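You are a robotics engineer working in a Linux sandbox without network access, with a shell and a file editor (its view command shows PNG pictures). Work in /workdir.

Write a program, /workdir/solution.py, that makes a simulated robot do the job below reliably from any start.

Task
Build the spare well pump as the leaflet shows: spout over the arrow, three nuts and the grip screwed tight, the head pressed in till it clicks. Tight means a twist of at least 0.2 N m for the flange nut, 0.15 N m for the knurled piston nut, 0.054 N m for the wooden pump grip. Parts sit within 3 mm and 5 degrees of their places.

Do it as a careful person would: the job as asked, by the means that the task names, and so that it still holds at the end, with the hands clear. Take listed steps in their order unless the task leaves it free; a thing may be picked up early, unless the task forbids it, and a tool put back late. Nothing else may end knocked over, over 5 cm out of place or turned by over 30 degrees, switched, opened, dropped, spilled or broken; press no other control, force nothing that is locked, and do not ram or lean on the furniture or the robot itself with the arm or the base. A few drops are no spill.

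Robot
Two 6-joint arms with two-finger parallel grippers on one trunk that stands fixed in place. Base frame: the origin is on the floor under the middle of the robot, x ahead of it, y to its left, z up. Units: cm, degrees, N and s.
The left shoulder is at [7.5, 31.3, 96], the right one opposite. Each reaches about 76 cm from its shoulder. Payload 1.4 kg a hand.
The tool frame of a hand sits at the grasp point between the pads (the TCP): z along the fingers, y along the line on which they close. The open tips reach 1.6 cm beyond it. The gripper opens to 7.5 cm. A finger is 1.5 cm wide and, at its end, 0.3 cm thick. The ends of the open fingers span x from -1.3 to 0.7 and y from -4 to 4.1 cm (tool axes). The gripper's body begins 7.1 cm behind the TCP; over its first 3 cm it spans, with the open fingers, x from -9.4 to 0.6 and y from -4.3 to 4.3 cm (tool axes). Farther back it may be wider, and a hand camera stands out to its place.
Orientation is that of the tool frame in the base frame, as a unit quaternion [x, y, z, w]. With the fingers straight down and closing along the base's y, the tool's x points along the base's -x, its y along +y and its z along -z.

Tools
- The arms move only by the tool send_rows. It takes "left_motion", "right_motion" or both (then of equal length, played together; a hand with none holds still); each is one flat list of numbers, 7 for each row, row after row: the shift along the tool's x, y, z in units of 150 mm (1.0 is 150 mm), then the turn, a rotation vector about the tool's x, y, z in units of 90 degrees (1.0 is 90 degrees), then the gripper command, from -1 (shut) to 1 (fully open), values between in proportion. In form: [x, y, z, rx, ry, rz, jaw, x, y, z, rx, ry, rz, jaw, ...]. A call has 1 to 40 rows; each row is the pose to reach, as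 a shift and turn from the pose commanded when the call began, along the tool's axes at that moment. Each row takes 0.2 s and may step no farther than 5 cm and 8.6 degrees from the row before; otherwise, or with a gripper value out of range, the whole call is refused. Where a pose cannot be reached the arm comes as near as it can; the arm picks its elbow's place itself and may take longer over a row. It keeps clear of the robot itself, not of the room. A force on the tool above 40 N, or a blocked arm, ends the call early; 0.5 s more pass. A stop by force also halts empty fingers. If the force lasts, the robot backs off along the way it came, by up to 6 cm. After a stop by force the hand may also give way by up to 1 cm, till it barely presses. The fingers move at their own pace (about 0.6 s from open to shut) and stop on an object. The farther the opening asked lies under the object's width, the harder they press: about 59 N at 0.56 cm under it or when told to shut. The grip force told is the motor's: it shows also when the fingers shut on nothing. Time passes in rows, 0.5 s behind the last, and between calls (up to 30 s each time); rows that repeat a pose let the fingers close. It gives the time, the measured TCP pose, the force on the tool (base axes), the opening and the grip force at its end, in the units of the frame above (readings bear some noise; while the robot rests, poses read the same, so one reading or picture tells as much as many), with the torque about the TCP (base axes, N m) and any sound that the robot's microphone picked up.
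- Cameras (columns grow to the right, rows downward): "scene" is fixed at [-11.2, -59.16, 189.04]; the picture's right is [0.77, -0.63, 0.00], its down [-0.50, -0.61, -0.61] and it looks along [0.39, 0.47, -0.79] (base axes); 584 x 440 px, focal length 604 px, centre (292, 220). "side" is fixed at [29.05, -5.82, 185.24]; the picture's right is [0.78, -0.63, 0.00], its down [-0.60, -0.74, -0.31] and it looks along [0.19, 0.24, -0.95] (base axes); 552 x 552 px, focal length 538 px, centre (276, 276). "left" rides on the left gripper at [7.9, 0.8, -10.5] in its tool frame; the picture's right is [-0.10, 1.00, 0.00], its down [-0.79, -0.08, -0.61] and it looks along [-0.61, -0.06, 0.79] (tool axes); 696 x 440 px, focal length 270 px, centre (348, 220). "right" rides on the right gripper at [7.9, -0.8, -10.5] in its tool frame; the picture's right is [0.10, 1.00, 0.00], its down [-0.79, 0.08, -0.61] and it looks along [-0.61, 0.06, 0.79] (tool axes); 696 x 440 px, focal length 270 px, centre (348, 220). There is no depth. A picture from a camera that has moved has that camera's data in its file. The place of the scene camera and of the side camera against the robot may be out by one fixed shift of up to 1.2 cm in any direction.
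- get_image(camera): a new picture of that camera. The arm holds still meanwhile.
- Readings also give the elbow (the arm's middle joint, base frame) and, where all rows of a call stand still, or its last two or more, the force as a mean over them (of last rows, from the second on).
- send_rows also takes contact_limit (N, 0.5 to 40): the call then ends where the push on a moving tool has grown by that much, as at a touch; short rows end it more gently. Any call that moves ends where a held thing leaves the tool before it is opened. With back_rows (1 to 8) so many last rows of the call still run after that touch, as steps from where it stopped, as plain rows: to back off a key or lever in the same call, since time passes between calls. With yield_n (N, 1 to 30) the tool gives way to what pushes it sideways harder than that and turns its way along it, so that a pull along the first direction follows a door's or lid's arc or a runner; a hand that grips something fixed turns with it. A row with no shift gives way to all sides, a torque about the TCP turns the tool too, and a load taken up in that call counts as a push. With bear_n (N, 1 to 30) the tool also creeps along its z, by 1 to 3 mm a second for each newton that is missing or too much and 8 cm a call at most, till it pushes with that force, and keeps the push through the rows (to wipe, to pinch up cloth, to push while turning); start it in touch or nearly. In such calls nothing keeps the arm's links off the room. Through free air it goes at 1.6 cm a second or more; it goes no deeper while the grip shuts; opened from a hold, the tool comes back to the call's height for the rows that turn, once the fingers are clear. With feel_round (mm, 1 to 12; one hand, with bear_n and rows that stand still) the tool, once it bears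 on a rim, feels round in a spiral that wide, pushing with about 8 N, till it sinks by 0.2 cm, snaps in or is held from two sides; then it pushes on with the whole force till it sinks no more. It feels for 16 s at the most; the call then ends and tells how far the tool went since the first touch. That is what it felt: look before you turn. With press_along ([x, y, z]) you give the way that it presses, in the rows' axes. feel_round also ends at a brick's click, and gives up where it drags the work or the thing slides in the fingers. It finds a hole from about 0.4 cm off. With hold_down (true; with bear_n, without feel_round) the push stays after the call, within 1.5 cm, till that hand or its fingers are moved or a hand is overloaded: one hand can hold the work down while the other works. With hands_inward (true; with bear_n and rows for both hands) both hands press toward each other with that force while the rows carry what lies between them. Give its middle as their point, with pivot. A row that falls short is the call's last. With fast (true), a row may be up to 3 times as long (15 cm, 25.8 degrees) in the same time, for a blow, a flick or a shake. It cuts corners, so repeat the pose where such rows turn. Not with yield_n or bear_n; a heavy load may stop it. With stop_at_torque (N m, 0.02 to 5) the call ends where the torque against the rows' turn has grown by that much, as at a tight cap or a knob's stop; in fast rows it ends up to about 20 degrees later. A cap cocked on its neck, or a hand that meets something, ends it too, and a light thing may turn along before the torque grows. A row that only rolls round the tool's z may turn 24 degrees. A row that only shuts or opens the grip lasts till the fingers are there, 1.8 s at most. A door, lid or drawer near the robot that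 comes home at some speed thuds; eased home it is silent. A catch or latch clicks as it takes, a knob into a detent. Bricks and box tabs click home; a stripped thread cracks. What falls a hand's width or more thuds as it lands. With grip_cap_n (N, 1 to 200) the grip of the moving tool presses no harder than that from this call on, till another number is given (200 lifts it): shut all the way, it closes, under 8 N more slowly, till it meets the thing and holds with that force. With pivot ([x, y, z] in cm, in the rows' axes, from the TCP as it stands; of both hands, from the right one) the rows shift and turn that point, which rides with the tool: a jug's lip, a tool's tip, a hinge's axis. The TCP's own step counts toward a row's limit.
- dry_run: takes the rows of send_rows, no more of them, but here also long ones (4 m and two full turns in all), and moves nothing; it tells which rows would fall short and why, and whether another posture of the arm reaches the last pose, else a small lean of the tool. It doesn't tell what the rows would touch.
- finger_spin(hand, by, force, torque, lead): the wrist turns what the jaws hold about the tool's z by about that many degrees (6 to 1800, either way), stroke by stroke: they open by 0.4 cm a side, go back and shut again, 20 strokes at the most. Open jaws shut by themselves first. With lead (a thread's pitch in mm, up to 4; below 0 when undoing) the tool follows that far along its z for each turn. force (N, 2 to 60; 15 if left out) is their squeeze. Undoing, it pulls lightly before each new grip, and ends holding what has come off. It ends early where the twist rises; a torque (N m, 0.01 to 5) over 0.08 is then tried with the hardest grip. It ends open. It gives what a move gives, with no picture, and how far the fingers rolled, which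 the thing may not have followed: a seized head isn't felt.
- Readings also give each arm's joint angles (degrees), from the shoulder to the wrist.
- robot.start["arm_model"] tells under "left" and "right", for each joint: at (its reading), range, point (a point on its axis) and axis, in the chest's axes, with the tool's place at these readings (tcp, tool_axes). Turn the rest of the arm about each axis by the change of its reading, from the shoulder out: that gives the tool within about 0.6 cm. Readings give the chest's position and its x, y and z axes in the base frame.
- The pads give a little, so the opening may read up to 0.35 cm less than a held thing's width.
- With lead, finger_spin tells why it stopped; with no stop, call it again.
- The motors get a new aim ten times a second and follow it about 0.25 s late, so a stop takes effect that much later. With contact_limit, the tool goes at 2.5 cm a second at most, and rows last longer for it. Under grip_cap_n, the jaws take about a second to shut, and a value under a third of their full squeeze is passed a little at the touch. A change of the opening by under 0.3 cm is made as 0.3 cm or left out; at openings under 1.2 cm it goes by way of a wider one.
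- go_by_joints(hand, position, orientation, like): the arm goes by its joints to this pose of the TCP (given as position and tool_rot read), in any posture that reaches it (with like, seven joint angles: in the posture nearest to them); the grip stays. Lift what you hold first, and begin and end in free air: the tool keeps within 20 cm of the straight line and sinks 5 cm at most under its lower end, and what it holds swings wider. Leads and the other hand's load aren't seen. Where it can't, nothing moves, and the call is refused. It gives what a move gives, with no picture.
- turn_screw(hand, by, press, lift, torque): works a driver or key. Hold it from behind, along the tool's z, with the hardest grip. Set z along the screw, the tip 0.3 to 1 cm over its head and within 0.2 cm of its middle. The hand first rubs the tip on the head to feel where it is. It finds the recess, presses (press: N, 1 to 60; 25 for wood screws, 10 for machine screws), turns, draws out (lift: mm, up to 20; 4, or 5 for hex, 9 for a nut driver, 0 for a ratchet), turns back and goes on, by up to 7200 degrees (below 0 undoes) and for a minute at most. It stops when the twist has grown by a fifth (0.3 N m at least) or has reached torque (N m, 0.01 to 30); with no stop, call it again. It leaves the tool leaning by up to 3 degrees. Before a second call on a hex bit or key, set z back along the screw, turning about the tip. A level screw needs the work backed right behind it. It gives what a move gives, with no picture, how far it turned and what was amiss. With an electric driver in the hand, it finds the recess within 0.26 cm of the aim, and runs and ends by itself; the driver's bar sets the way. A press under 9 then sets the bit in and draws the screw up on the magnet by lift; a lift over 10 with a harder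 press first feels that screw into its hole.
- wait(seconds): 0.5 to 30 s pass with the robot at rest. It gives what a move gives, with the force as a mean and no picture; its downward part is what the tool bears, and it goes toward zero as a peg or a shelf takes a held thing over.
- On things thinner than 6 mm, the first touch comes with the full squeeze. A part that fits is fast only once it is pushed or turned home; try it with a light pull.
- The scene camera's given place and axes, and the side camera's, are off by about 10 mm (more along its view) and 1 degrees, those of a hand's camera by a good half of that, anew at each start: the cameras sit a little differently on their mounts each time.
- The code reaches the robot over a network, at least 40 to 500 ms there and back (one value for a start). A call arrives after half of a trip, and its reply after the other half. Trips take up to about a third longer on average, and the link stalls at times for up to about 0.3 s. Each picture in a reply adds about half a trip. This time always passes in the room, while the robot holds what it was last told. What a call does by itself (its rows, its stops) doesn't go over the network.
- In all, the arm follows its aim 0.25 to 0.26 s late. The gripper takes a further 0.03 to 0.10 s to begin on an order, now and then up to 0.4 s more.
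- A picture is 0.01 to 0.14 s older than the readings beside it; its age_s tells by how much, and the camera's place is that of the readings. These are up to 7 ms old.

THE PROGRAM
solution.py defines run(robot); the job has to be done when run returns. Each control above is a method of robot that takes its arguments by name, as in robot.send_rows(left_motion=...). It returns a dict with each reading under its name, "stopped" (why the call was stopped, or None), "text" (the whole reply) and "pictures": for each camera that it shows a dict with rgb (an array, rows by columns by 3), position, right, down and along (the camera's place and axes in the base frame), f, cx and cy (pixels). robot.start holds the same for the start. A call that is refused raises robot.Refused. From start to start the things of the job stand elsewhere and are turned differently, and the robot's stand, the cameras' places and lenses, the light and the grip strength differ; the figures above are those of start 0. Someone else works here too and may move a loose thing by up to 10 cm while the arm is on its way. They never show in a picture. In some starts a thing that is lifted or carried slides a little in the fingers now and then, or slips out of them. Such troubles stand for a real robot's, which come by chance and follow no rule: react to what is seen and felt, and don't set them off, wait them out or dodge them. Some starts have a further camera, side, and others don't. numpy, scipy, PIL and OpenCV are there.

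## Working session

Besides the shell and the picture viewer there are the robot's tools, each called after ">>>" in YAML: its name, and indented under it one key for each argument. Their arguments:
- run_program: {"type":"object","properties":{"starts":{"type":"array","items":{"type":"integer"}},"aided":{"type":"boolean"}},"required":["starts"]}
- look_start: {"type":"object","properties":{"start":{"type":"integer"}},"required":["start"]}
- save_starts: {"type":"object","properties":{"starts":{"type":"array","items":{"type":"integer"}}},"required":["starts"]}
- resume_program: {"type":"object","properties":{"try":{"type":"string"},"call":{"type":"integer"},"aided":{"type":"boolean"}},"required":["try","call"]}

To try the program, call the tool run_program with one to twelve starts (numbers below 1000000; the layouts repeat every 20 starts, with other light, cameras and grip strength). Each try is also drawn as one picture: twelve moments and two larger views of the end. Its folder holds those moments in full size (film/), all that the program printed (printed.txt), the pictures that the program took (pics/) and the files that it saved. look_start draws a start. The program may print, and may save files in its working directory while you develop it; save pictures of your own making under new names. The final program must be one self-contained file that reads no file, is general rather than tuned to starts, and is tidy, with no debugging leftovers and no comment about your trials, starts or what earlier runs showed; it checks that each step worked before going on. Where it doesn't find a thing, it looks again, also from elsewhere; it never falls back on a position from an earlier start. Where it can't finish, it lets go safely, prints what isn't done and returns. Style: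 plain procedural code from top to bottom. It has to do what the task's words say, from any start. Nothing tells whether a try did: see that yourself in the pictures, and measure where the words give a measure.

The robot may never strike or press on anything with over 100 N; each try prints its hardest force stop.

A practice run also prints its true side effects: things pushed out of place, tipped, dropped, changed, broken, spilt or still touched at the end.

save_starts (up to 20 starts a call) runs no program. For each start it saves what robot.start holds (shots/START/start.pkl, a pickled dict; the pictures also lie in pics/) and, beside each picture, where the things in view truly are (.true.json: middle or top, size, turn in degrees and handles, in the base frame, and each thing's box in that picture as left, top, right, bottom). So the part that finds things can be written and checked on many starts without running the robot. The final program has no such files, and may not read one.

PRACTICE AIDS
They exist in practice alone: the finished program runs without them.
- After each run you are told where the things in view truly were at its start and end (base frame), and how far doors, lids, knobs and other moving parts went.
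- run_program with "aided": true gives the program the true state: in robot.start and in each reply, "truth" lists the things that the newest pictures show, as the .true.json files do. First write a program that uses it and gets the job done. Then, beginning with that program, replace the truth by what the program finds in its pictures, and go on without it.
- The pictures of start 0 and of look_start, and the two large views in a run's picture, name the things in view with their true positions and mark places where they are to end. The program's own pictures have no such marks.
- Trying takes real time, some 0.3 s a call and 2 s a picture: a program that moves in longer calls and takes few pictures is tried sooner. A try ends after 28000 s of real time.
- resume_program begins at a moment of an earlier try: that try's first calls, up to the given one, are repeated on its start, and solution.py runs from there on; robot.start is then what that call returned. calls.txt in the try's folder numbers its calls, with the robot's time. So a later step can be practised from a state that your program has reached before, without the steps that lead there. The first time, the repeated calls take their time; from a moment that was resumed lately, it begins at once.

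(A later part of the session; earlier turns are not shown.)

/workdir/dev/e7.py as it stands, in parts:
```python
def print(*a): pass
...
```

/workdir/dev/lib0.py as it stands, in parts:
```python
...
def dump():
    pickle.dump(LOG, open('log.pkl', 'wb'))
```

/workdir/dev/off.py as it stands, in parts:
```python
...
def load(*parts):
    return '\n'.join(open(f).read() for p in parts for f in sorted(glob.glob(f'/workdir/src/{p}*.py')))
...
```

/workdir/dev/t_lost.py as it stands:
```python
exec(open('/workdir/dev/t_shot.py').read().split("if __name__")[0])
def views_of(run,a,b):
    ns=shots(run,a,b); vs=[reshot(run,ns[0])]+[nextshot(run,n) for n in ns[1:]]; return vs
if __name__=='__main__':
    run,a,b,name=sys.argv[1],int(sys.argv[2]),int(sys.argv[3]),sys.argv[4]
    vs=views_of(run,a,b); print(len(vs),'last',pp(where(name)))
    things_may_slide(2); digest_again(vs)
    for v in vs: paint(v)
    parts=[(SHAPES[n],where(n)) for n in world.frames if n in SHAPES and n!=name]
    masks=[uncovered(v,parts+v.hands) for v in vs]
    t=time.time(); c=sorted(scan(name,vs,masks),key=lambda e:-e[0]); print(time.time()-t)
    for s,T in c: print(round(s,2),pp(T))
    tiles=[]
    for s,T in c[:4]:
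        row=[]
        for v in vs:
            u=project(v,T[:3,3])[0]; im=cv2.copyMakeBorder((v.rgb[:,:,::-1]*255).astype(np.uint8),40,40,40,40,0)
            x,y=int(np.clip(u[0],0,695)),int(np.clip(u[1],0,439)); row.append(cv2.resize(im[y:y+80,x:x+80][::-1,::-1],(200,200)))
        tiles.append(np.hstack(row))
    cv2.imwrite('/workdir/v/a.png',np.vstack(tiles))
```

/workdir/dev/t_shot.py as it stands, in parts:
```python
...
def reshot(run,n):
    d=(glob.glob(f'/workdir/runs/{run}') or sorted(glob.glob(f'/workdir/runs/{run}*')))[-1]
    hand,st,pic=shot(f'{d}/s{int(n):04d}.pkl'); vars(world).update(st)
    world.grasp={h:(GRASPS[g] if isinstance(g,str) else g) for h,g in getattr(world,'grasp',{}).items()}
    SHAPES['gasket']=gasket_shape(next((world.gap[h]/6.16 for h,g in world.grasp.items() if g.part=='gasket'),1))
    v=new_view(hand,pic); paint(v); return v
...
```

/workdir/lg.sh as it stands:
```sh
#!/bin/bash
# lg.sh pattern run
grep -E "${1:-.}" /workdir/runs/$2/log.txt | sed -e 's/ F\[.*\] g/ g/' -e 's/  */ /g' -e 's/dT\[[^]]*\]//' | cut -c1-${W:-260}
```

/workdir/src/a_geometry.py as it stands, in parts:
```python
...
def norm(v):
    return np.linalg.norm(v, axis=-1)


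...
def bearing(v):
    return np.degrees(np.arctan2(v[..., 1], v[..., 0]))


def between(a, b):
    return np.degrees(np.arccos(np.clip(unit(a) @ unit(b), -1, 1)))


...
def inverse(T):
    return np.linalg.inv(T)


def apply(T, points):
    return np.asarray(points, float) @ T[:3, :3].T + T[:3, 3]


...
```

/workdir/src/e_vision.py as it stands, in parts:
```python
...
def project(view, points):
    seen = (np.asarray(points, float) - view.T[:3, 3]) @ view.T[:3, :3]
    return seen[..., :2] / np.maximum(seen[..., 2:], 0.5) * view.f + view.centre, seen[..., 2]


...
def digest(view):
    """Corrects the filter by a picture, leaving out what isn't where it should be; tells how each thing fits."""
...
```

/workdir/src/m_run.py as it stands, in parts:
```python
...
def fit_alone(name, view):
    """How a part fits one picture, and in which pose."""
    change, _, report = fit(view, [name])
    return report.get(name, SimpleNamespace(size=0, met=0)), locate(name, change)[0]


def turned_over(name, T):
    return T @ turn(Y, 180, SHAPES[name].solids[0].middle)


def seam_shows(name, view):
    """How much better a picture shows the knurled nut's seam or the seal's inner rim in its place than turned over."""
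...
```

```bash
cd /workdir; cat /tmp/tfind.txt | cut -c1-230; W=220 ./lg.sh "knurl|examine|== " 060_start9 | head -40
```

```text
1 1+14+0s  foo 0.17/y-0 gas 0.05 bar 0.06/y0 pop 0.11 nut 0.06 nut 0.08 pis 0.08 sea 0.06 knu 0.07 hea 0.04 gri 0.13
     poor: []
     lens [ 0.27 -0.27 -0.11 -0.38 -0.3   0.24] [-0.35 -0.64  0.59  0.35 -0.41 -0.05] fingers [1.   1.   0.97 0.99 0.89 0.92 0.92 0.99 0.98 1.   1.   0.98 0.91 0.98 1.   0.97 0.96 0.97]
12 1+13+0s  foo 0.18/y-0 gas 0.08 bar 0.09/y0 pop 0.11 nut 0.10 nut 0.09 pis 0.20 sea 0.14/t39v36 knu 0.14/t178v0 hea 0.06 gri 0.12
     poor: []
     lens [ 0.32 -0.4  -0.11 -0.41 -0.08 -0.05] [ 0.63 -0.35  0.94  0.06 -0.04 -0.12] fingers [1.   1.   1.   0.99 0.83 0.97 0.95 0.94 1.   1.   1.   1.   0.91 0.95 1.   0.94 0.98 0.87]
7 1+12+0s  foo 0.18/y-0 gas 0.07 bar 0.06/y0 pop 0.09 nut 0.08 nut 0.07 pis 0.11 sea 0.21/t35v24 knu 0.07 hea 0.06 gri 0.08
     poor: []
     lens [-0.21  0.04 -0.19 -0.17 -0.58 -0.1 ] [ 0.19 -0.2   0.26 -0.16  0.23 -0.41] fingers [1.   1.   1.   1.   0.85 0.96 1.   1.   1.   1.   0.95 0.97 1.   0.85 0.86]
20 1+8+0s  foo 0.11/y0 gas 0.13 bar 0.05/y0 pop 0.17 nut 0.10 nut 0.08 pis 0.07 sea 0.11 knu 0.06 hea 0.10 gri 0.04
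     poor: []
     lens [-0.26 -0.16 -0.53 -0.39 -0.17  0.21] [-0.06  0.12  1.22 -0.07 -0.46 -0.12] fingers [0.97 0.97 1.   0.97 0.96 1.   0.98 1.  ]
22 1+8+0s  foo 0.22/y0 gas 0.08 bar 0.06/y0 pop 0.14 nut 0.10 nut 0.12 pis 0.13 sea 0.06 knu 0.14/t91v90 hea 0.08 gri 0.11
     poor: []
     lens [ 0.16  0.16 -0.32  0.4   0.85  0.2 ] [ 0.37 -0.08  0.94 -0.3   0.73 -0.49] fingers [1.   1.   1.   0.91 1.   1.   1.   0.98]
23 1+8+0s  foo 0.23/y0 gas 0.12 bar 0.05/y0 pop 0.11 nut 0.11 nut 0.11 pis 0.13 sea 0.03/t28v28 knu 0.12/t179v0 hea 0.09 gri 0.12
     poor: []
     lens [-0.31 -0.06  0.38 -0.27  0.24 -0.39] [ 0.07  0.26 -1.26 -0.12 -0.12  0.3 ] fingers [1.   1.   1.   0.96 0.98 1.   0.98 0.98]
26 0+7+0s  foo 0.07/y-0 gas 0.08 bar 0.07/y-0 pop 0.13 nut 0.15 nut 0.15 pis 0.21 sea 0.19 knu 0.17/t179v0 hea 0.19 gri 0.23
     poor: []
     lens [-0.05  0.45 -0.48 -0.16 -0.09  0.02] [-0.07  0.47 -0.28  0.23 -0.24  0.09] fingers [1.   1.   1.   0.93 0.98 1.   0.98 1.  ]
27 0+8+0s  foo 0.22/y-0 gas 0.09 bar 0.05/y0 pop 0.12 nut 0.10 nut 0.11 pis 0.12 sea 0.09/t24v24 knu 0.09/t178v0 hea 0.07 gri 0.14
     poor: []
     lens [ 0.2  -0.09 -0.79 -0.38 -0.36 -0.36] [-0.65 -0.15 -0.83  0.16 -0.35 -0.24] fingers [0.99 1.   1.   0.93 0.95 0.95 0.98 0.98]
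29 1+7+0s  foo 0.23/y-0 gas 0.34 bar 0.28/y-0 pop 0.20 nut 0.04 nut 0.19 pis 1.04/t94v97 sea 0.33 knu 0.16/t177v0 hea 0.15 gri 0.25
     poor: []
     lens [ 0.12 -0.53  0.76  0.03  0.19  0.22] [-0.01  0.34  0.37 -1.   -0.3   0.37] fingers [1.   1.   0.99 0.96 0.98 0.99 0.88 1.  ]
30 1+8+0s  foo 0.23/y0 gas 0.25 bar 0.13/y0 pop 0.22 nut 0.12 nut 0.22 pis 0.29 sea 0.03/t33v33 knu 0.09 hea 0.08 gri 0.17
     poor: []
     lens [-0.05  0.14  0.22 -0.23 -0.21  0.38] [-0.08 -0.61  1.81 -0.31  0.4   0.35] fingers [1.   1.   1.   0.89 0.98 0.98 0.95 1.  ]
33 1+8+0s  foo 0.25/y-1 gas 0.34 bar 0.32/y0 pop 0.25 nut 0.12 nut 0.09 pis 0.16 sea 0.44 knu 0.29/t179v0 hea 0.25 gri 0.22
     poor: []
     lens [ 0.34  0.37  1.7  -0.58  0.35 -0.18] [ 0.05  0.16  0.1   0.28  0.14 -0.01] fingers [1.   1.   1.   0.91 0.98 0.95 0.98 1.  ]
34 1+8+0s  foo 0.22/y0 gas 0.11 bar 0.09/y0 pop 0.10 nut 0.09 nut 0.10 pis 0.10 sea 0.18/t26v23 knu 0.09 hea 0.06 gri 0.08
     poor: []
     lens [-0.04 -0.95 -0.05 -0.47  0.39  0.72] [0.21 0.42 0.05 0.49 0.08 0.1 ] fingers [0.99 1.   0.99 0.98 0.98 1.   0.98 1.  ]
35 1+8+0s  foo 0.25/y-0 gas 0.16 bar 0.29/y-1 pop 0.19 nut 0.17 nut 0.16 pis 0.18 sea 0.19/t28v28 knu 0.15/t91v90 hea 0.13 gri 0.10
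     poor: []
     lens [ 0.03 -0.42 -0.72 -0.13 -0.47 -0.22] [ 0.27  0.45 -1.13 -0.33 -0.19  0.17] fingers [0.98 0.97 1.   0.94 0.98 1.   0.98 0.96]
37 0+11+0s  foo 0.20/y0 gas 0.11 bar 0.06/y0 pop 0.15 nut 0.13 nut 0.12 pis 0.11 sea 0.11 knu 0.13 hea 0.12 gri 0.08
     poor: []
     lens [ 0.38 -0.41 -0.2  -0.1   0.71  0.06] [ 0.03 -0.29 -0.14  0.26  0.29  0.4 ] fingers [0.99 1.   0.99 0.94 0.98 1.   0.89 1.  ]
39 1+13+0s  foo 0.24/y-0 gas 0.32 bar 0.25/y0 pop 0.21 nut 0.15 nut 0.14 pis 0.39/t96v96 sea 0.07 knu 0.14 hea 0.14 gri 0.16
     poor: []
     lens [-0.3  -0.07 -0.12 -0.07  0.06  0.15] [-0.08 -0.75  0.67  0.07 -0.54 -0.34] fingers [1.   0.98 1.   0.98 0.98 0.98 0.93 1.  ]
>> search ['piston', 'poppet', 'knurl', 'seal', 'nut1', 'nut2']
>> lay knurl (28.47 -15.37 74.60 tilt180.0@0 yaw180.0)
 knurl (28.56 -15.46 74.68 tilt179.4@176 yaw-179.9) None 
== survey1 call 20 t 29 real 57
== dropped call 82 t 123 real 167
 knurl (28.57 -15.61 74.71 tilt179.3@-157 yaw-175.8) None 
== survey2 call 103 t 151 real 201
>> examine gasket
>> examine knurl
>> lay knurl (27.25 -13.85 73.20 tilt90.0@0 yaw0.0)
>> lay knurl (28.81 -13.72 73.20 tilt90.0@-96 yaw-96.0)
>> lay knurl (29.70 -13.70 73.20 tilt90.0@-168 yaw-168.0)
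>> lay knurl (29.82 -13.65 73.20 tilt90.0@168 yaw168.0)
>> lay knurl (28.57 -16.31 73.20 tilt90.0@96 yaw96.0)
>> lay knurl (27.24 -12.57 73.20 tilt90.0@0 yaw0.0)
>> lay knurl (29.70 -12.18 73.20 tilt90.0@-168 yaw-168.0)
>> lay knurl (28.03 -12.61 73.20 tilt90.0@-72 yaw-72.0)
>> lay knurl (29.81 -12.84 73.20 tilt90.0@168 yaw168.0)
>> lay knurl (28.39 -16.37 73.20 tilt90.0@72 yaw72.0)
>> lay knurl (27.21 -13.80 73.21 tilt90.7@-1 yaw177.1)
>> lay knurl (29.79 -13.84 73.17 tilt89.3@179 yaw-2.9)
>> expect knurl 134/0.65/0.90 134/0.68/0.90
 #114 knurl est (29.75 -13.79 73.15 tilt88.8@-180 yaw-9.6) mid [ 28.45 -13.79 73.17] truth {'centre': [27.6, -15.8, 73.3], 'yaw': 134.0, 'tilt': 0}
>> examine seal
```

```bash
cd /workdir; cat dev/mont.py; ls runs/060_start9 | tr '\n' ' ' | head -c 1500
```

```text
import sys,glob,cv2,numpy as np
# mont.py RUN ids... [-c x0 y0 x1 y1] [-s scale] [-n cols]
a=sys.argv[1:]; crop=None; sc=0.5; cols=2
if '-c' in a: i=a.index('-c'); crop=list(map(int,a[i+1:i+5])); del a[i:i+5]
if '-s' in a: i=a.index('-s'); sc=float(a[i+1]); del a[i:i+2]
if '-n' in a: i=a.index('-n'); cols=int(a[i+1]); del a[i:i+2]
d=(glob.glob('/workdir/runs/'+a[0]) or sorted(glob.glob('/workdir/runs/'+a[0]+'*')))[-1]; t=[]
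for k in a[1:]:
    if k[0]=='f': im=cv2.imread(sorted(glob.glob(d+'/film/*'))[int(k[1:])]); im=cv2.resize(im,(int(1392*sc),int(1392*sc*im.shape[0]/im.shape[1])))
    else:
        if k[0]=='p':
            calls=[int(l.split()[0]) for l in open(d+'/calls.txt') if 'get_image' in l]
            fs=[f for f in sorted(glob.glob(d+'/pics/*.png'),key=lambda f:int(f.split('/')[-1].split('_')[0])) if '/000_' not in f]
            f=fs[calls.index(int(k[1:]))-len(calls)]; im=cv2.imread(f)
            if 'left' in f or 'right' in f: im=im[::-1,::-1]
            im=cv2.resize((255*(im/255)**0.8).astype(np.uint8),None,fx=2,fy=2,interpolation=cv2.INTER_CUBIC)
        else: im=cv2.imread(d+'/o%04d.jpg'%int(k))
        if crop: im=im[crop[1]:crop[3],crop[0]:crop[2]]
        im=cv2.resize(im,None,fx=sc,fy=sc,interpolation=cv2.INTER_AREA if sc<1 else cv2.INTER_CUBIC)
    t.append(cv2.putText(im.copy(),k,(5,20),0,0.6,(0,0,255),2))
H=max(i.shape[0] for i in t); W=max(i.shape[1] for i in t)
t=[cv2.copyMakeBorder(i,0,H-i.shape[0],0,W-i.shape[1],0) for i in t]; cols=min(cols,len(t))
while len(t)%cols: t.append(t[0]*0)
cv2.imwrite('/workdir/v/a.png',np.vstack([np.hstack(t[i:i+cols]) for i in range(0,len(t),cols)]))
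calls.txt ck_dropped.pkl ck_survey1.pkl ck_survey2.pkl film film.png log.txt o0023.jpg o0025.jpg o0029.jpg o0032.jpg o0037.jpg o0040.jpg o0042.jpg o0047.jpg o0049.jpg o0054.jpg o0058.jpg o0060.jpg o0065.jpg o0072.jpg o0074.jpg o0078.jpg o0105.jpg o0108.jpg o0113.jpg o0114.jpg o0116.jpg o0118.jpg o0121.jpg o0123.jpg o0130.jpg o0134.jpg o0139.jpg o0141.jpg o0143.jpg o0148.jpg o0152.jpg o0153.jpg o0154.jpg o0155.jpg o0159.jpg o0164.jpg o0168.jpg o0170.jpg o0177.jpg o0181.jpg o0182.jpg o0183.jpg o0184.jpg o0188.jpg o0194.jpg pics printed.txt s0004.pkl s0006.pkl s0008.pkl s0010.pkl s0013.pkl s0015.pkl s0017.pkl s0019.pkl s0023.pkl s0025.pkl s0029.pkl s0032.pkl s0037.pkl s0040.pkl s0042.pkl s0047.pkl s0049.pkl s0054.pkl s0058.pkl s0060.pkl s0065.pkl s0072.pkl s0074.pkl s0078.pkl s0087.pkl s0089.pkl s0091.pkl s0093.pkl s0096.pkl s0098.pkl s0100.pkl s0102.pkl s0105.pkl s0108.pkl s0113.pkl s0114.pkl s0116.pkl s0118.pkl s0121.pkl s0123.pkl s0130.pkl s0134.pkl s0139.pkl s0141.pkl s0143.pkl s0148.pkl s0152.pkl s0153.pkl s0154.pkl s0155.pkl s0159.pkl s0164.pkl s0168.pkl s0170.pkl s0177.pkl s0181.pkl s0182.pkl s0183.pkl s0184.pkl s0188.pkl s0194.pkl solution.py 
```

```bash
cd /workdir; python dev/mont.py 060_start9 113 114 116 118 -s 0.7
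```

```text
(no output)
```

View /workdir/v/a.png

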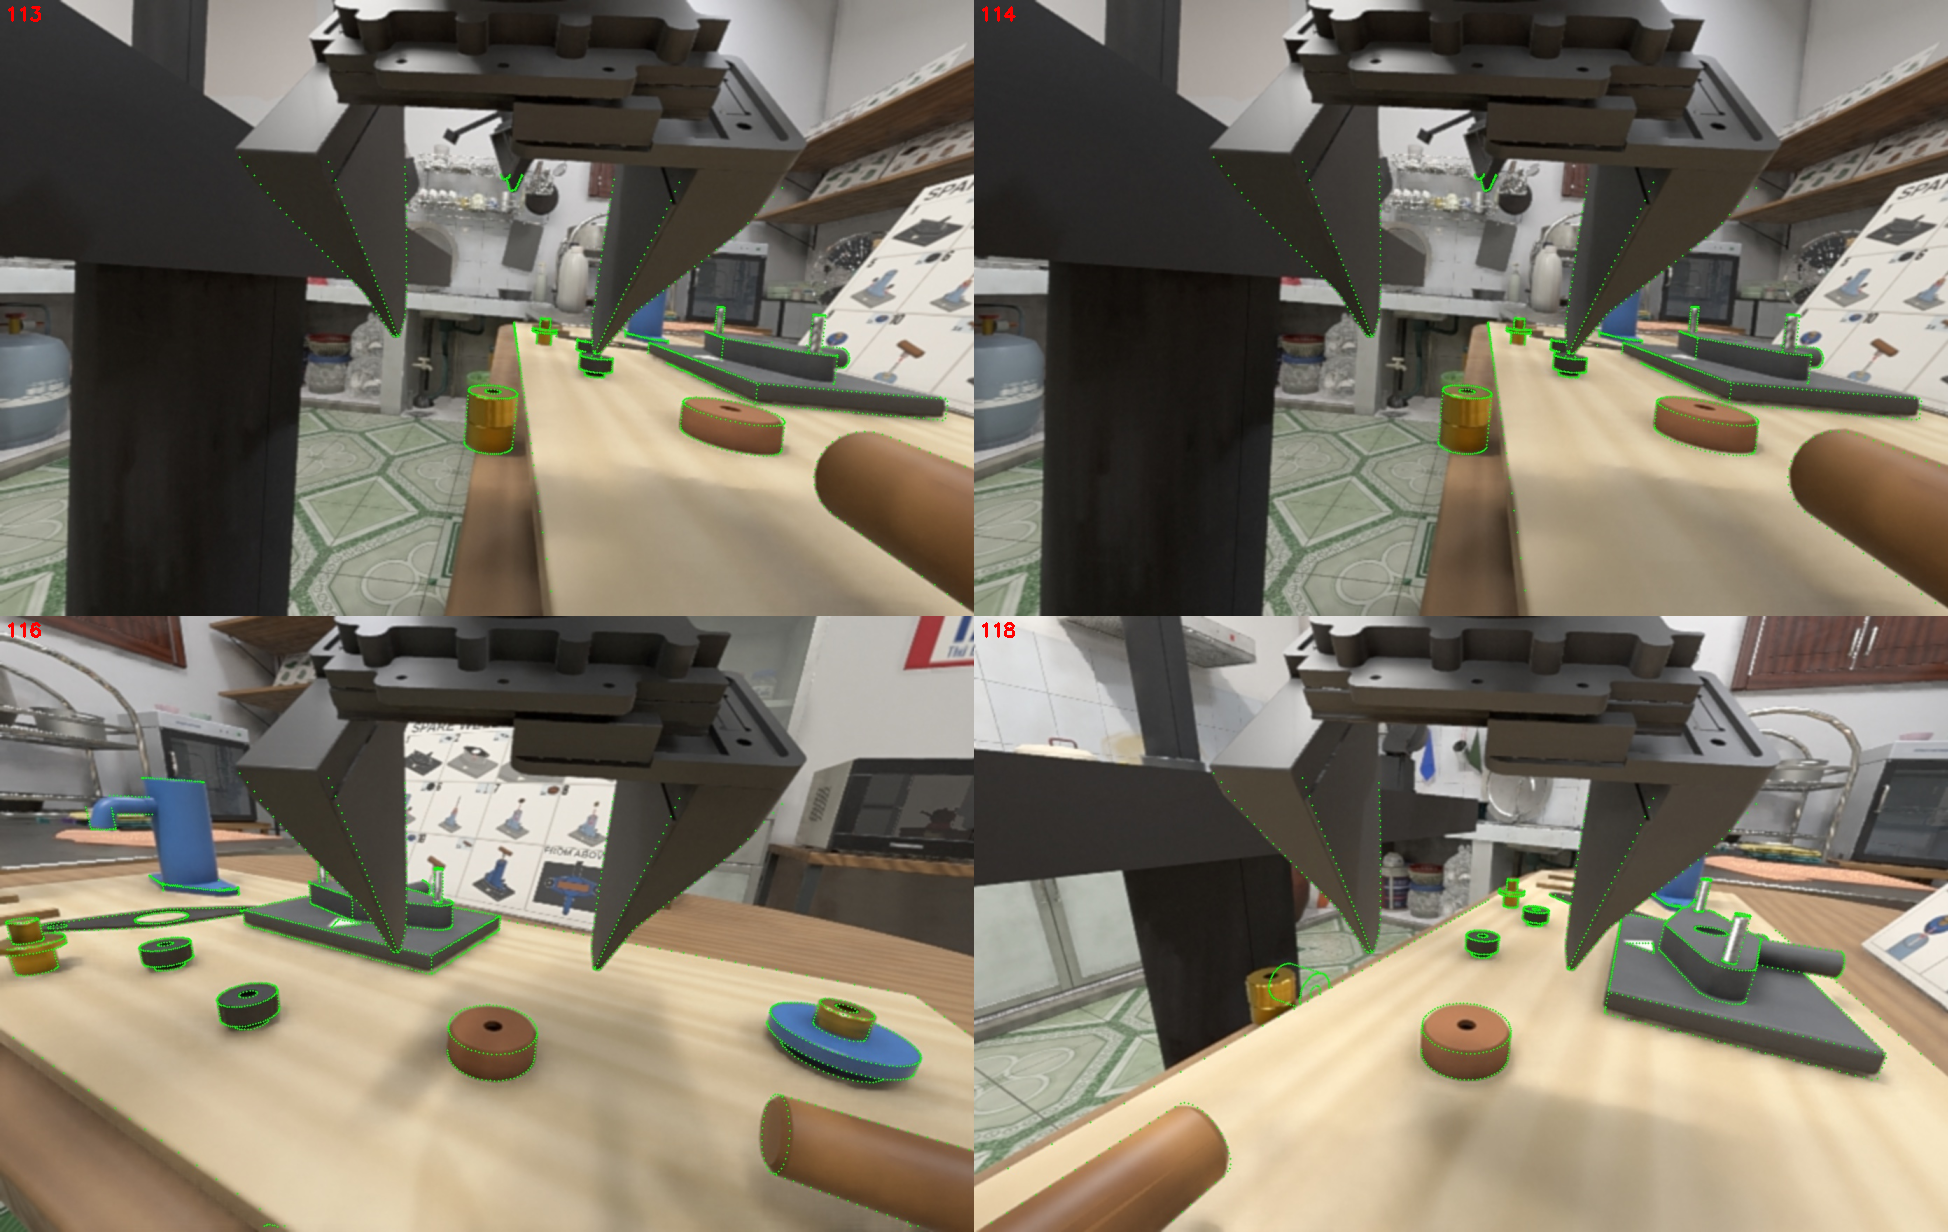

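```bash
cd /workdir/dev; cat t_seam.py; cat t_exa.py; cat ../src/e_vision.py | sed -n 1,75p
```

```text
exec(open('/workdir/dev/t_top.py').read().split("if __name__=='__main__':\n  for s")[0])
K=[('053_start2',22),('053_start15',22),('053_start15',149),('058_start102',22),('058_start102',140),('058_start102',343),('058_start102',443),('054_start100',48),('054_start103',519),('054_start106',621),('057_start107',496),('057_start110',57),('058_start102',44),('058_start109',22),('058_start109',437),('058_start109',472),('058_start112',452),('058_start116',597)]
EX={('059_start12',192):(40.15,-20.17,74.35,95),('059_start12',194):(40.15,-20.17,74.35,95),('059_start18',189):(47.75,-31.28,74.4,-30),('059_start18',191):(47.75,-31.28,74.4,-30)}
tiles=[];OUT=[]
for run,n in K+list(EX):
    v=reshot(run,n); world.seen={}
    if (run,n) in EX:
        digest(v); e=EX[run,n]; lay('knurl',shift(*e[:3])@turn(Z,e[3])@turn(Y,90))
    else: digest(v); lay('knurl',where('knurl'))
    ver,T=fit_alone('knurl',v); s=seam_shows('knurl',v)
    eye=apply(inverse(T),v.T[:3,3]); a=np.radians(bearing(eye)+np.linspace(-65,65,40)); zs=np.linspace(0,2.58,53)
    P=np.array([[(1.2*np.cos(x),1.2*np.sin(x),z) for x in a] for z in zs])
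    tones=cv2.remap(v.tone,project(v,apply(T,P))[0].astype(np.float32),None,cv2.INTER_LINEAR)
    OUT.append((run,n,tones,norm(eye),between(eye-1.3*Z,Z)))
    t=cv2.resize((tones[::-1,:,::-1]**2*255*1.3).clip(0,255).astype(np.uint8),(180,240),interpolation=cv2.INTER_CUBIC); cv2.putText(t,f'{n} {s:.1f} {OUT[-1][4]:.0f}',(3,14),0,0.5,(0,0,255)); cv2.line(t,(0,120),(8,120),(255,0,0)); tiles.append(t)
    print(run,n,pp(T),f'{ver.met:.2f} seam {s:.2f} dist {norm(eye):.0f}')
pickle.dump(OUT,open('/workdir/v/seam.pkl','wb'))
tiles+=[0*tiles[0]]*(-len(tiles)%8)
cv2.imwrite('/workdir/v/a.png',np.vstack([np.hstack(tiles[i:i+8]) for i in range(0,len(tiles),8)]))
exec(open('/workdir/dev/t_top.py').read().split("if __name__=='__main__':\n  for s")[0])
tiles=[]
_tt=seam_shows
def seam_shows(n,v):
    x=_tt(n,v); print(f'       seam {n} {pp(where(n))} {x:.2f}'); return x
for s in sys.argv[1:]:
    run,a,b,drops,close,TR=load_run(s)
    for (n,c1,p),(_,c2,_) in zip(close[::2],close[1::2]):
        reshot(run,c1); world.seen={}; world.doubtful=set(); world.done=[]
        name=n if n!='nut' else min(('nut1','nut2'),key=lambda m:norm(where(m)[:3,3]-p) if m in world.frames else 3)
        Q=[c1,c2]
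        lay(name,shift(*p)@shift(0,0,-1)); world.frames[name].T[2,3]=BOARD_TOP
        watch=lambda *a:None; make_room=lambda h:None
        def look(hand):
            v=nextshot(run,Q.pop(0)); v.report=digest(v); VS.append(v); return v
        VS=[]; t=time.time()
        try: examine(name); res='ok'
        except Trouble as e: res=str(e)
        tr=min(TR,key=lambda t:norm(np.array(t['centre'])-p))
        print(s,name,res,pp(where(name)),'truth tilt',tr['tilt'],[rep({name:v.report[name]}) for v in VS if name in v.report],f'{time.time()-t:.0f}s')
        for v in VS:
            m=apply(where(name),MARKS[name][1]); u=project(v,m)[0]; r=int((5.2 if n=='grip' else 3.4)*v.f/project(v,m)[1])
            im=cv2.resize((v.rgb[:,:,::-1]**0.8*255).astype(np.uint8),None,fx=2,fy=2,interpolation=cv2.INTER_CUBIC)
            T=where(name); B=[(SHAPES[name],T)]
            for uu in trace(v,*B[0],visible_edges(v,B,B)[0][0]).pixels: cv2.circle(im,tuple(((uu+0.5)*2-0.5).round().astype(int)),1,(0,255,0),-1)
            im=cv2.copyMakeBorder(im,400,400,400,400,0); x,y=int(2*np.clip(u[0],0,695))+400,int(2*np.clip(u[1],0,439))+400; r*=2
            tiles.append(cv2.resize(im[y-r:y+r,x-r:x+r][::-1,::-1],(190,190),interpolation=cv2.INTER_AREA))
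tiles+=[0*tiles[0]]*(-len(tiles)%8)
cv2.imwrite(f'/workdir/v/e{sys.argv[1]}.png',np.vstack([np.hstack(tiles[i:i+8]) for i in range(0,len(tiles),8)]))

# ---------------------------------------------------------------- fitting shapes to pictures

NUDGE = (0.2, 0.2, 0.2, 1.5, 1.5, 1.5)


def new_view(hand, picture):
    rgb = cv2.GaussianBlur(np.asarray(picture['rgb'], np.float32) / 255, (0, 0), 0.6)
    return SimpleNamespace(hand=hand, rgb=rgb, tone=np.sqrt(rgb), f=picture['f'], T=where(hand + ' lens'),
                           centre=np.array([picture['cx'], picture['cy']]) - 0.5, colours=None,
                           read=dict(world.read), gap=dict(world.gap), hands=both_hands({}), tool=where(hand))


def project(view, points):
    seen = (np.asarray(points, float) - view.T[:3, 3]) @ view.T[:3, :3]
    return seen[..., :2] / np.maximum(seen[..., 2:], 0.5) * view.f + view.centre, seen[..., 2]


def in_picture(view, points):
    pixels, depth = project(view, points)
    return (depth > 2) & (pixels > 3).all(-1) & (pixels < 2 * view.centre - 3).all(-1)


def sample(image, pixels):
    columns = np.rint(pixels[..., 0]).astype(int).clip(0, image.shape[1] - 1)
    return np.rint(pixels[..., 1]).astype(int).clip(0, image.shape[0] - 1), columns


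def trace(view, body, T, index):
    """Edge points of a shape in the picture, with their outward normals."""
    points = apply(T, body.at[index])
    pixels, depth = project(view, points)
    along = project(view, points + body.along[index] @ T[:3, :3].T)[0] - pixels
    normals = unit(np.c_[-along[:, 1], along[:, 0]])
    outward = project(view, points + 0.01 * (body.face1 + body.face2)[index] @ T[:3, :3].T)[0] - pixels
    normals *= np.where((normals * outward).sum(1) < 0, -1, 1)[:, None]
    slope = np.c_[normals, -(normals * (pixels - view.centre)).sum(1) / view.f] @ view.T[:3, :3].T
    slope *= (view.f / depth)[:, None]
    return SimpleNamespace(points=points, pixels=pixels, depth=depth, normals=normals, length=norm(along),
                           rows=np.c_[slope, np.cross(points, slope)], colour=body.colour[index])


def facing_edges(view, body, T):
    """The edge points that face the camera, and which of them lie on a solid's outline."""
    toward = apply(inverse(T), view.T[:3, 3]) - body.at
    first, second = (toward * body.face1).sum(1) > 0, (toward * body.face2).sum(1) > 0
    index = np.nonzero((first != second) | (first & body.sharp))[0]
    index = index[in_picture(view, apply(T, body.at[index]))]
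    return index, (first != second)[index]


def visible_edges(view, targets, bodies):
    """For each (shape, pose) target, its edge points that nothing hides or crowds, and which of them stand out."""
    found = [facing_edges(view, body, T) for body, T in targets]
    edges = [trace(view, body, T, index) for (body, T), (index, _) in zip(targets, found)]
    points = np.vstack([e.points for e in edges])
    aside = np.vstack([unit(e.rows[:, :3]) * (1.5 * e.depth / view.f)[:, None] for e in edges])
    eye = view.T[:3, 3]
    blocked = hidden(eye, points, bodies)
    for side in (1, -1):
        free = np.nonzero(~blocked)[0]
        blocked[free] = hidden(eye, points[free] + side * aside[free] + 0.8 * unit(eye - points[free]), bodies)
    beyond = eye + 4 * (points + 1.4 * aside - eye)
    merged = hidden(eye, beyond, bodies, np.concatenate([e.colour for e in edges]))
    cuts = np.cumsum([len(index) for index, _ in found])[:-1]
    return [(index[~b], (outline & ~m)[~b])
            for (index, outline), b, m in zip(found, np.split(blocked, cuts), np.split(merged, cuts))]


def find_edges(view, edge, outline, spread):
    """How far outward the likeliest edge lies from each point, in pixels, and how clear it is."""
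    reach = int(2.2 * spread + 5)
    steps = np.arange(-reach, reach + 1.0)
    line = edge.pixels[:, None] + steps[:, None] * edge.normals[:, None]
    aside = 1.2 * edge.normals[:, None, ::-1] * (-1, 1)
```

```bash
cd /workdir/dev; sed -n 1,30p t_top.py; grep -n "look.*seal:[1-9][0-9][0-9]" ../runs/060_start{1,9,19}/log.txt | cut -c1-60 | awk '{print $1}' | tr '\n' ' '
```

```text
exec(open('/workdir/dev/t_lost.py').read().split("if __name__=='__main__':\n    run,a,b,name")[0])
import re
def load_run(s):
    run=f'059_start{s}'; d=f'/workdir/runs/{run}'
    a=pickle.load(open(d+'/ck_dropped.pkl','rb'))['calls']; b=pickle.load(open(d+'/ck_looked.pkl','rb'))['calls']
    txt=open(d+'/printed.txt').read()
    drops={m[0]:np.array([float(x) for x in m[1].split()]) for m in re.findall(r'dropped (\w+) \d+ [\d.]+ \[(.*?)\]',txt)}
    close=[(m[0],int(m[1]),np.array([float(x) for x in m[2].split()])) for m in re.findall(r'close (\w+) (\d+) \[(.*?)\]',txt)]
    TR=pickle.load(open(d+'/truth.pkl','rb'))
    return run,a,b,drops,close,TR
if __name__=='__main__':
  for s in sys.argv[1:]:
    run,a,b,drops,close,TR=load_run(s)
    vs=views_of(run,a,b); things_may_slide(2); digest_again(vs)
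    for v in vs: paint(v)
    for name,spot in drops.items():
        set_frame(name,None,shift(*spot)@shift(z=4),np.ones(6))
    for name in drops:
        parts=[(SHAPES[n],where(n)) for n in world.frames if n in SHAPES and n not in drops]
        masks=[uncovered(v,parts+v.hands) for v in vs]
        t=time.time(); c=sorted(scan(name,vs,masks),key=lambda e:-e[0])
        print(s,name,f'{time.time()-t:.0f}s truth',[(t['centre'],t['tilt']) for t in TR if TN[t['name']]==name.rstrip('12')])
        for sc,T in c[:8]: print('    ',round(sc,2),apply(T,MID[name.rstrip('12')]).round(1),pp(T))
../runs/060_start1/log.txt:94:#53 ../runs/060_start1/log.txt:97:#55 ../runs/060_start1/log.txt:102:#60 ../runs/060_start1/log.txt:110:#63 ../runs/060_start1/log.txt:116:#68 ../runs/060_start9/log.txt:78:#40 ../runs/060_start9/log.txt:82:#42 ../runs/060_start9/log.txt:99:#54 ../runs/060_start9/log.txt:125:#72 ../runs/060_start9/log.txt:128:#74 ../runs/060_start9/log.txt:132:#78 ../runs/060_start9/log.txt:206:#113 ../runs/060_start9/log.txt:208:#114 ../runs/060_start9/log.txt:245:#121 ../runs/060_start9/log.txt:248:#123 ../runs/060_start9/log.txt:255:#130 ../runs/060_start9/log.txt:289:#153 ../runs/060_start9/log.txt:292:#155 ../runs/060_start9/log.txt:318:#168 ../runs/060_start9/log.txt:322:#170 ../runs/060_start9/log.txt:329:#177 ../runs/060_start9/log.txt:336:#182 ../runs/060_start9/log.txt:339:#184 ../runs/060_start9/log.txt:347:#188 ../runs/060_start9/log.txt:354:#194 ../runs/060_start19/log.txt:63:#34 ../runs/060_start19/log.txt:73:#40 ../runs/060_start19/log.txt:76:#42 ../runs/060_start19/log.txt:81:#47 ../runs/060_start19/log.txt:151:#90 ../runs/060_start19/log.txt:154:#92 ../runs/060_start19/log.txt:173:#94 ../runs/060_start19/log.txt:178:#97 ../runs/060_start19/log.txt:201:#101 ../runs/060_start19/log.txt:225:#107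 ../runs/060_start19/log.txt:229:#109 ../runs/060_start19/log.txt:234:#114 ../runs/060_start19/log.txt:253:#125 ../runs/060_start19/log.txt:260:#130 ../runs/060_start19/log.txt:270:#132 ../runs/060_start19/log.txt:273:#134 ../runs/060_start19/log.txt:277:#138 ../runs/060_start19/log.txt:283:#142 ../runs/060_start19/log.txt:284:#143 ../runs/060_start19/log.txt:286:#144 ../runs/060_start19/log.txt:287:#145 ../runs/060_start19/log.txt:295:#149 ../runs/060_start19/log.txt:302:#155 ../runs/060_start19/log.txt:312:#158 ../runs/060_start19/log.txt:315:#160 ../runs/060_start19/log.txt:319:#164 ../runs/060_start19/log.txt:330:#169 ../runs/060_start19/log.txt:341:#176 ../runs/060_start19/log.txt:344:#178 ../runs/060_start19/log.txt:397:#204 ../runs/060_start19/log.txt:400:#206 
```

```bash
cd /workdir/dev; sed -n 1,25p t_lost.py; cat > t_cup.py <<'E'
exec(open('/workdir/dev/t_lost.py').read().split("if __name__=='__main__':\n    run,a,b,name")[0])
K=[('060_start9',n) for n in (113,116,118,121,168,170,188,194)]+[('060_start1',n) for n in (53,55,63,68)]+[('060_start9',n) for n in (40,54,72)]+[('060_start19',n) for n in (34,40,90,92,94,97,101,107,132,155,158,204)]
tiles=[];OUT=[]
for run,n in K:
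    v=reshot(run,n); digest(v)
    ver,T=fit_alone('seal',v); s=seam_shows('seal',v)
    if T[2,2]<0: T=turned_over('seal',T)
    eye=apply(inverse(T),v.T[:3,3]); a=np.radians(bearing(eye)+np.linspace(-180,180,72,endpoint=False)); rs=np.linspace(0.6,2.3,35)
    P=np.array([[(r*np.cos(x),r*np.sin(x),1.37) for x in a] for r in rs])
    tones=cv2.remap(v.tone,project(v,apply(T,P))[0].astype(np.float32),None,cv2.INTER_LINEAR)
    OUT.append((run,n,tones,norm(eye),between(eye-1.3*Z,Z)))
    u,d=project(v,apply(T,(0,0,0.7))); r=3*v.f/d
    t=cv2.warpAffine(v.rgb[:,:,::-1],np.float32([[-r/100,0,u[0]+r],[0,-r/100,u[1]+r]]),(200,200),flags=cv2.INTER_CUBIC|cv2.WARP_INVERSE_MAP)
    t=(t.clip(0,1)**0.8*255).astype(np.uint8).copy(); cv2.putText(t,f'{n} {s:.1f} {OUT[-1][4]:.0f} {norm(eye):.0f}',(3,14),0,0.5,(0,0,255)); tiles.append(t)
pickle.dump(OUT,open('/workdir/v/cup.pkl','wb'))
tiles+=[0*tiles[0]]*(-len(tiles)%8)
cv2.imwrite('/workdir/v/a.png',np.vstack([np.hstack(tiles[i:i+8]) for i in range(0,len(tiles),8)]))
E
python t_cup.py
```

```text
exec(open('/workdir/dev/t_shot.py').read().split("if __name__")[0])
def views_of(run,a,b):
    ns=shots(run,a,b); vs=[reshot(run,ns[0])]+[nextshot(run,n) for n in ns[1:]]; return vs
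if __name__=='__main__':
    run,a,b,name=sys.argv[1],int(sys.argv[2]),int(sys.argv[3]),sys.argv[4]
    vs=views_of(run,a,b); print(len(vs),'last',pp(where(name)))
    things_may_slide(2); digest_again(vs)
    for v in vs: paint(v)
    parts=[(SHAPES[n],where(n)) for n in world.frames if n in SHAPES and n!=name]
    masks=[uncovered(v,parts+v.hands) for v in vs]
    t=time.time(); c=sorted(scan(name,vs,masks),key=lambda e:-e[0]); print(time.time()-t)
    for s,T in c: print(round(s,2),pp(T))
    tiles=[]
    for s,T in c[:4]:
        row=[]
        for v in vs:
            u=project(v,T[:3,3])[0]; im=cv2.copyMakeBorder((v.rgb[:,:,::-1]*255).astype(np.uint8),40,40,40,40,0)
            x,y=int(np.clip(u[0],0,695)),int(np.clip(u[1],0,439)); row.append(cv2.resize(im[y:y+80,x:x+80][::-1,::-1],(200,200)))
        tiles.append(np.hstack(row))
    cv2.imwrite('/workdir/v/a.png',np.vstack(tiles))
```

View /workdir/v/a.png

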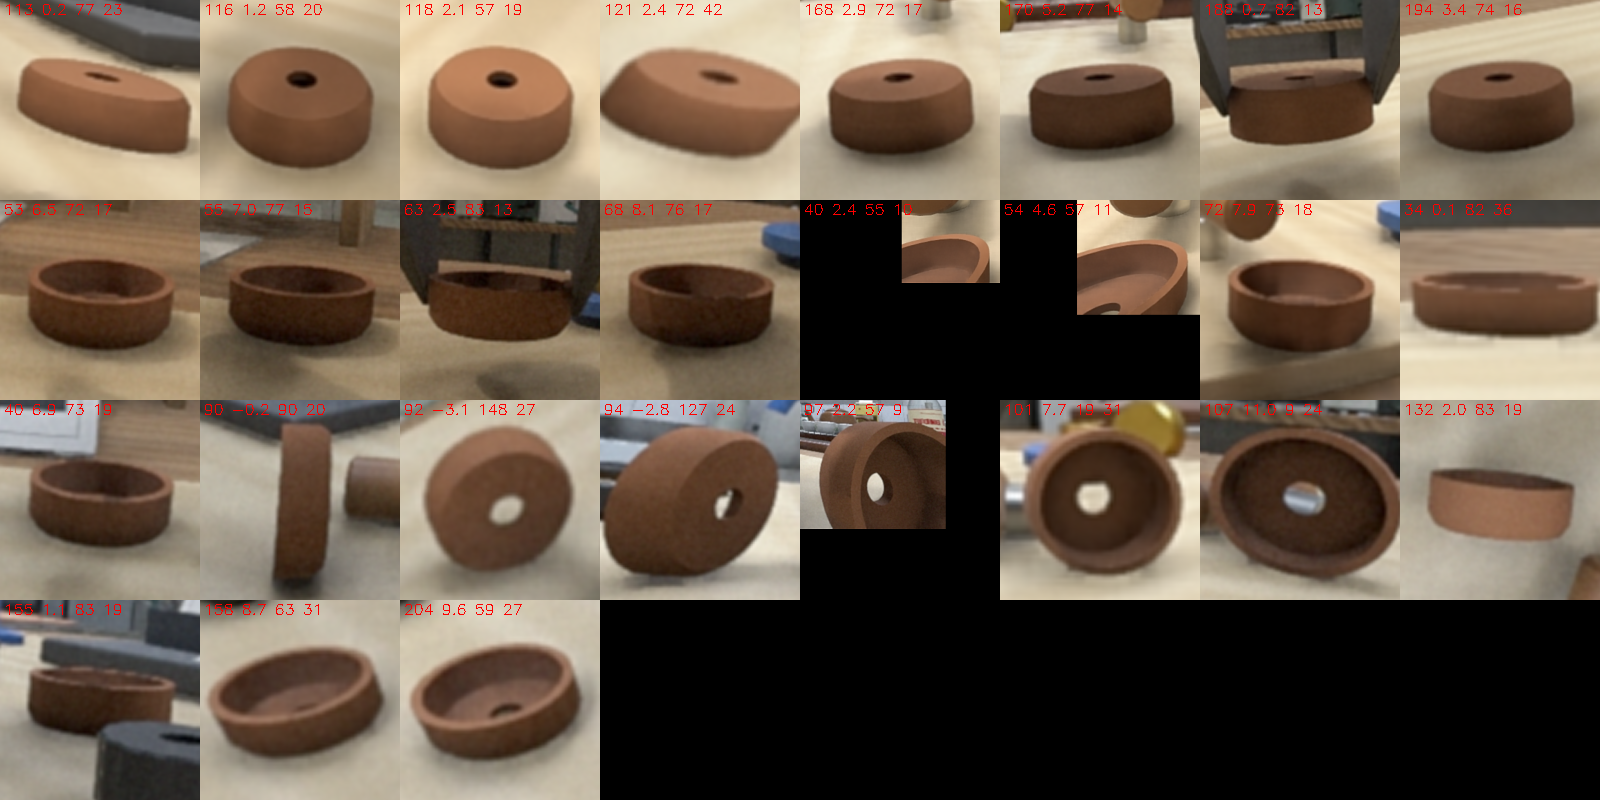

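```bash
cd /workdir/dev; python - <<'E'
import pickle,numpy as np
np.set_printoptions(precision=2,suppress=True,linewidth=200)
rs=np.linspace(0.6,2.3,35)
for run,n,t,d,a in pickle.load(open('../v/cup.pkl','rb')):
    L=np.log(t.mean(2)+1e-3)*2
    i=lambda r:np.abs(rs-r).argmin()
    print(run[-3:],n,f'{a:.0f} {d:.0f}',np.array([np.median(L[i(r)]-L[i(1.5)]) for r in (0.9,1.2,1.65,1.75,1.85,1.95,2.05)]), np.array([np.median(L[i(1.85)]-L[i(r)]) for r in (1.0,1.3)]))
E
```

```text
rt9 113 77 23 [ 0.02  0.01 -0.   -0.01 -0.    0.12  0.23] [-0.02 -0.01]
rt9 116 58 20 [-0.01 -0.   -0.   -0.    0.   -0.03  0.29] [0.03 0.  ]
rt9 118 57 19 [ 0.01  0.01 -0.   -0.01 -0.01 -0.04  0.26] [-0.01 -0.01]
rt9 121 72 42 [ 0.    0.    0.   -0.    0.01  0.17  0.33] [0.02 0.01]
rt9 168 72 17 [-0.01 -0.01 -0.   -0.    0.01  0.16  0.31] [0.03 0.02]
rt9 170 77 14 [-0.02 -0.01  0.    0.    0.08  0.28  0.47] [0.13 0.1 ]
rt9 188 82 13 [ 0.    0.   -0.   -0.    0.02  0.04 -0.21] [-0.05 -0.02]
rt9 194 74 16 [ 0.   -0.    0.01  0.01  0.04  0.33  0.51] [0.04 0.02]
rt1 53 72 17 [-0.15 -0.05  0.05  0.14  0.39  0.69  0.85] [0.61 0.5 ]
rt1 55 77 15 [-0.04 -0.04  0.11  0.32  0.64  0.88  1.03] [0.7  0.68]
rt1 63 83 13 [-0.4  -0.25  0.26  0.5   0.67  0.82  0.93] [0.9  0.78]
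rt1 68 76 17 [-0.03 -0.02  0.12  0.4   0.73  0.96  1.13] [0.71 0.75]
rt9 40 55 10 [0. 0. 0. 0. 0. 0. 0.] [0. 0.]
rt9 54 57 11 [0. 0. 0. 0. 0. 0. 0.] [0. 0.]
rt9 72 73 18 [ 0.1   0.06 -0.02  0.05  0.32  0.61  0.85] [0.26 0.3 ]
t19 34 82 36 [-0.23 -0.16  0.11  0.19  0.27  0.34  0.41] [0.59 0.44]
t19 40 73 19 [-0.17 -0.1   0.1   0.28  0.52  0.78  0.83] [0.74 0.63]
t19 90 90 20 [ 0.06  0.06 -0.03 -0.05 -0.09 -0.11 -0.16] [-0.19 -0.12]
t19 92 148 27 [-0.06 -0.05  0.01 -0.   -0.01  0.01  0.16] [0.11 0.  ]
t19 94 127 24 [-0.03 -0.02  0.02  0.02  0.03  0.04  0.12] [0.02 0.03]
t19 97 57 9 [0. 0. 0. 0. 0. 0. 0.] [0. 0.]
t19 101 19 31 [0.19 0.08 0.04 0.1  0.29 0.77 1.  ] [0.52 0.53]
t19 107 9 24 [0.31 0.22 0.01 0.1  0.35 1.04 1.04] [0.17 0.36]
t19 132 83 19 [ 0.03 -0.03  0.08  0.15  0.21  0.3   0.4 ] [0.32 0.27]
t19 155 83 19 [-0.1  -0.08  0.06  0.15  0.21  0.25  0.3 ] [0.39 0.3 ]
t19 158 63 31 [ 0.01 -0.    0.01  0.09  0.56  0.86  1.02] [0.54 0.54]
t19 204 59 27 [0.05 0.03 0.01 0.09 0.53 0.82 1.05] [0.39 0.41]
```

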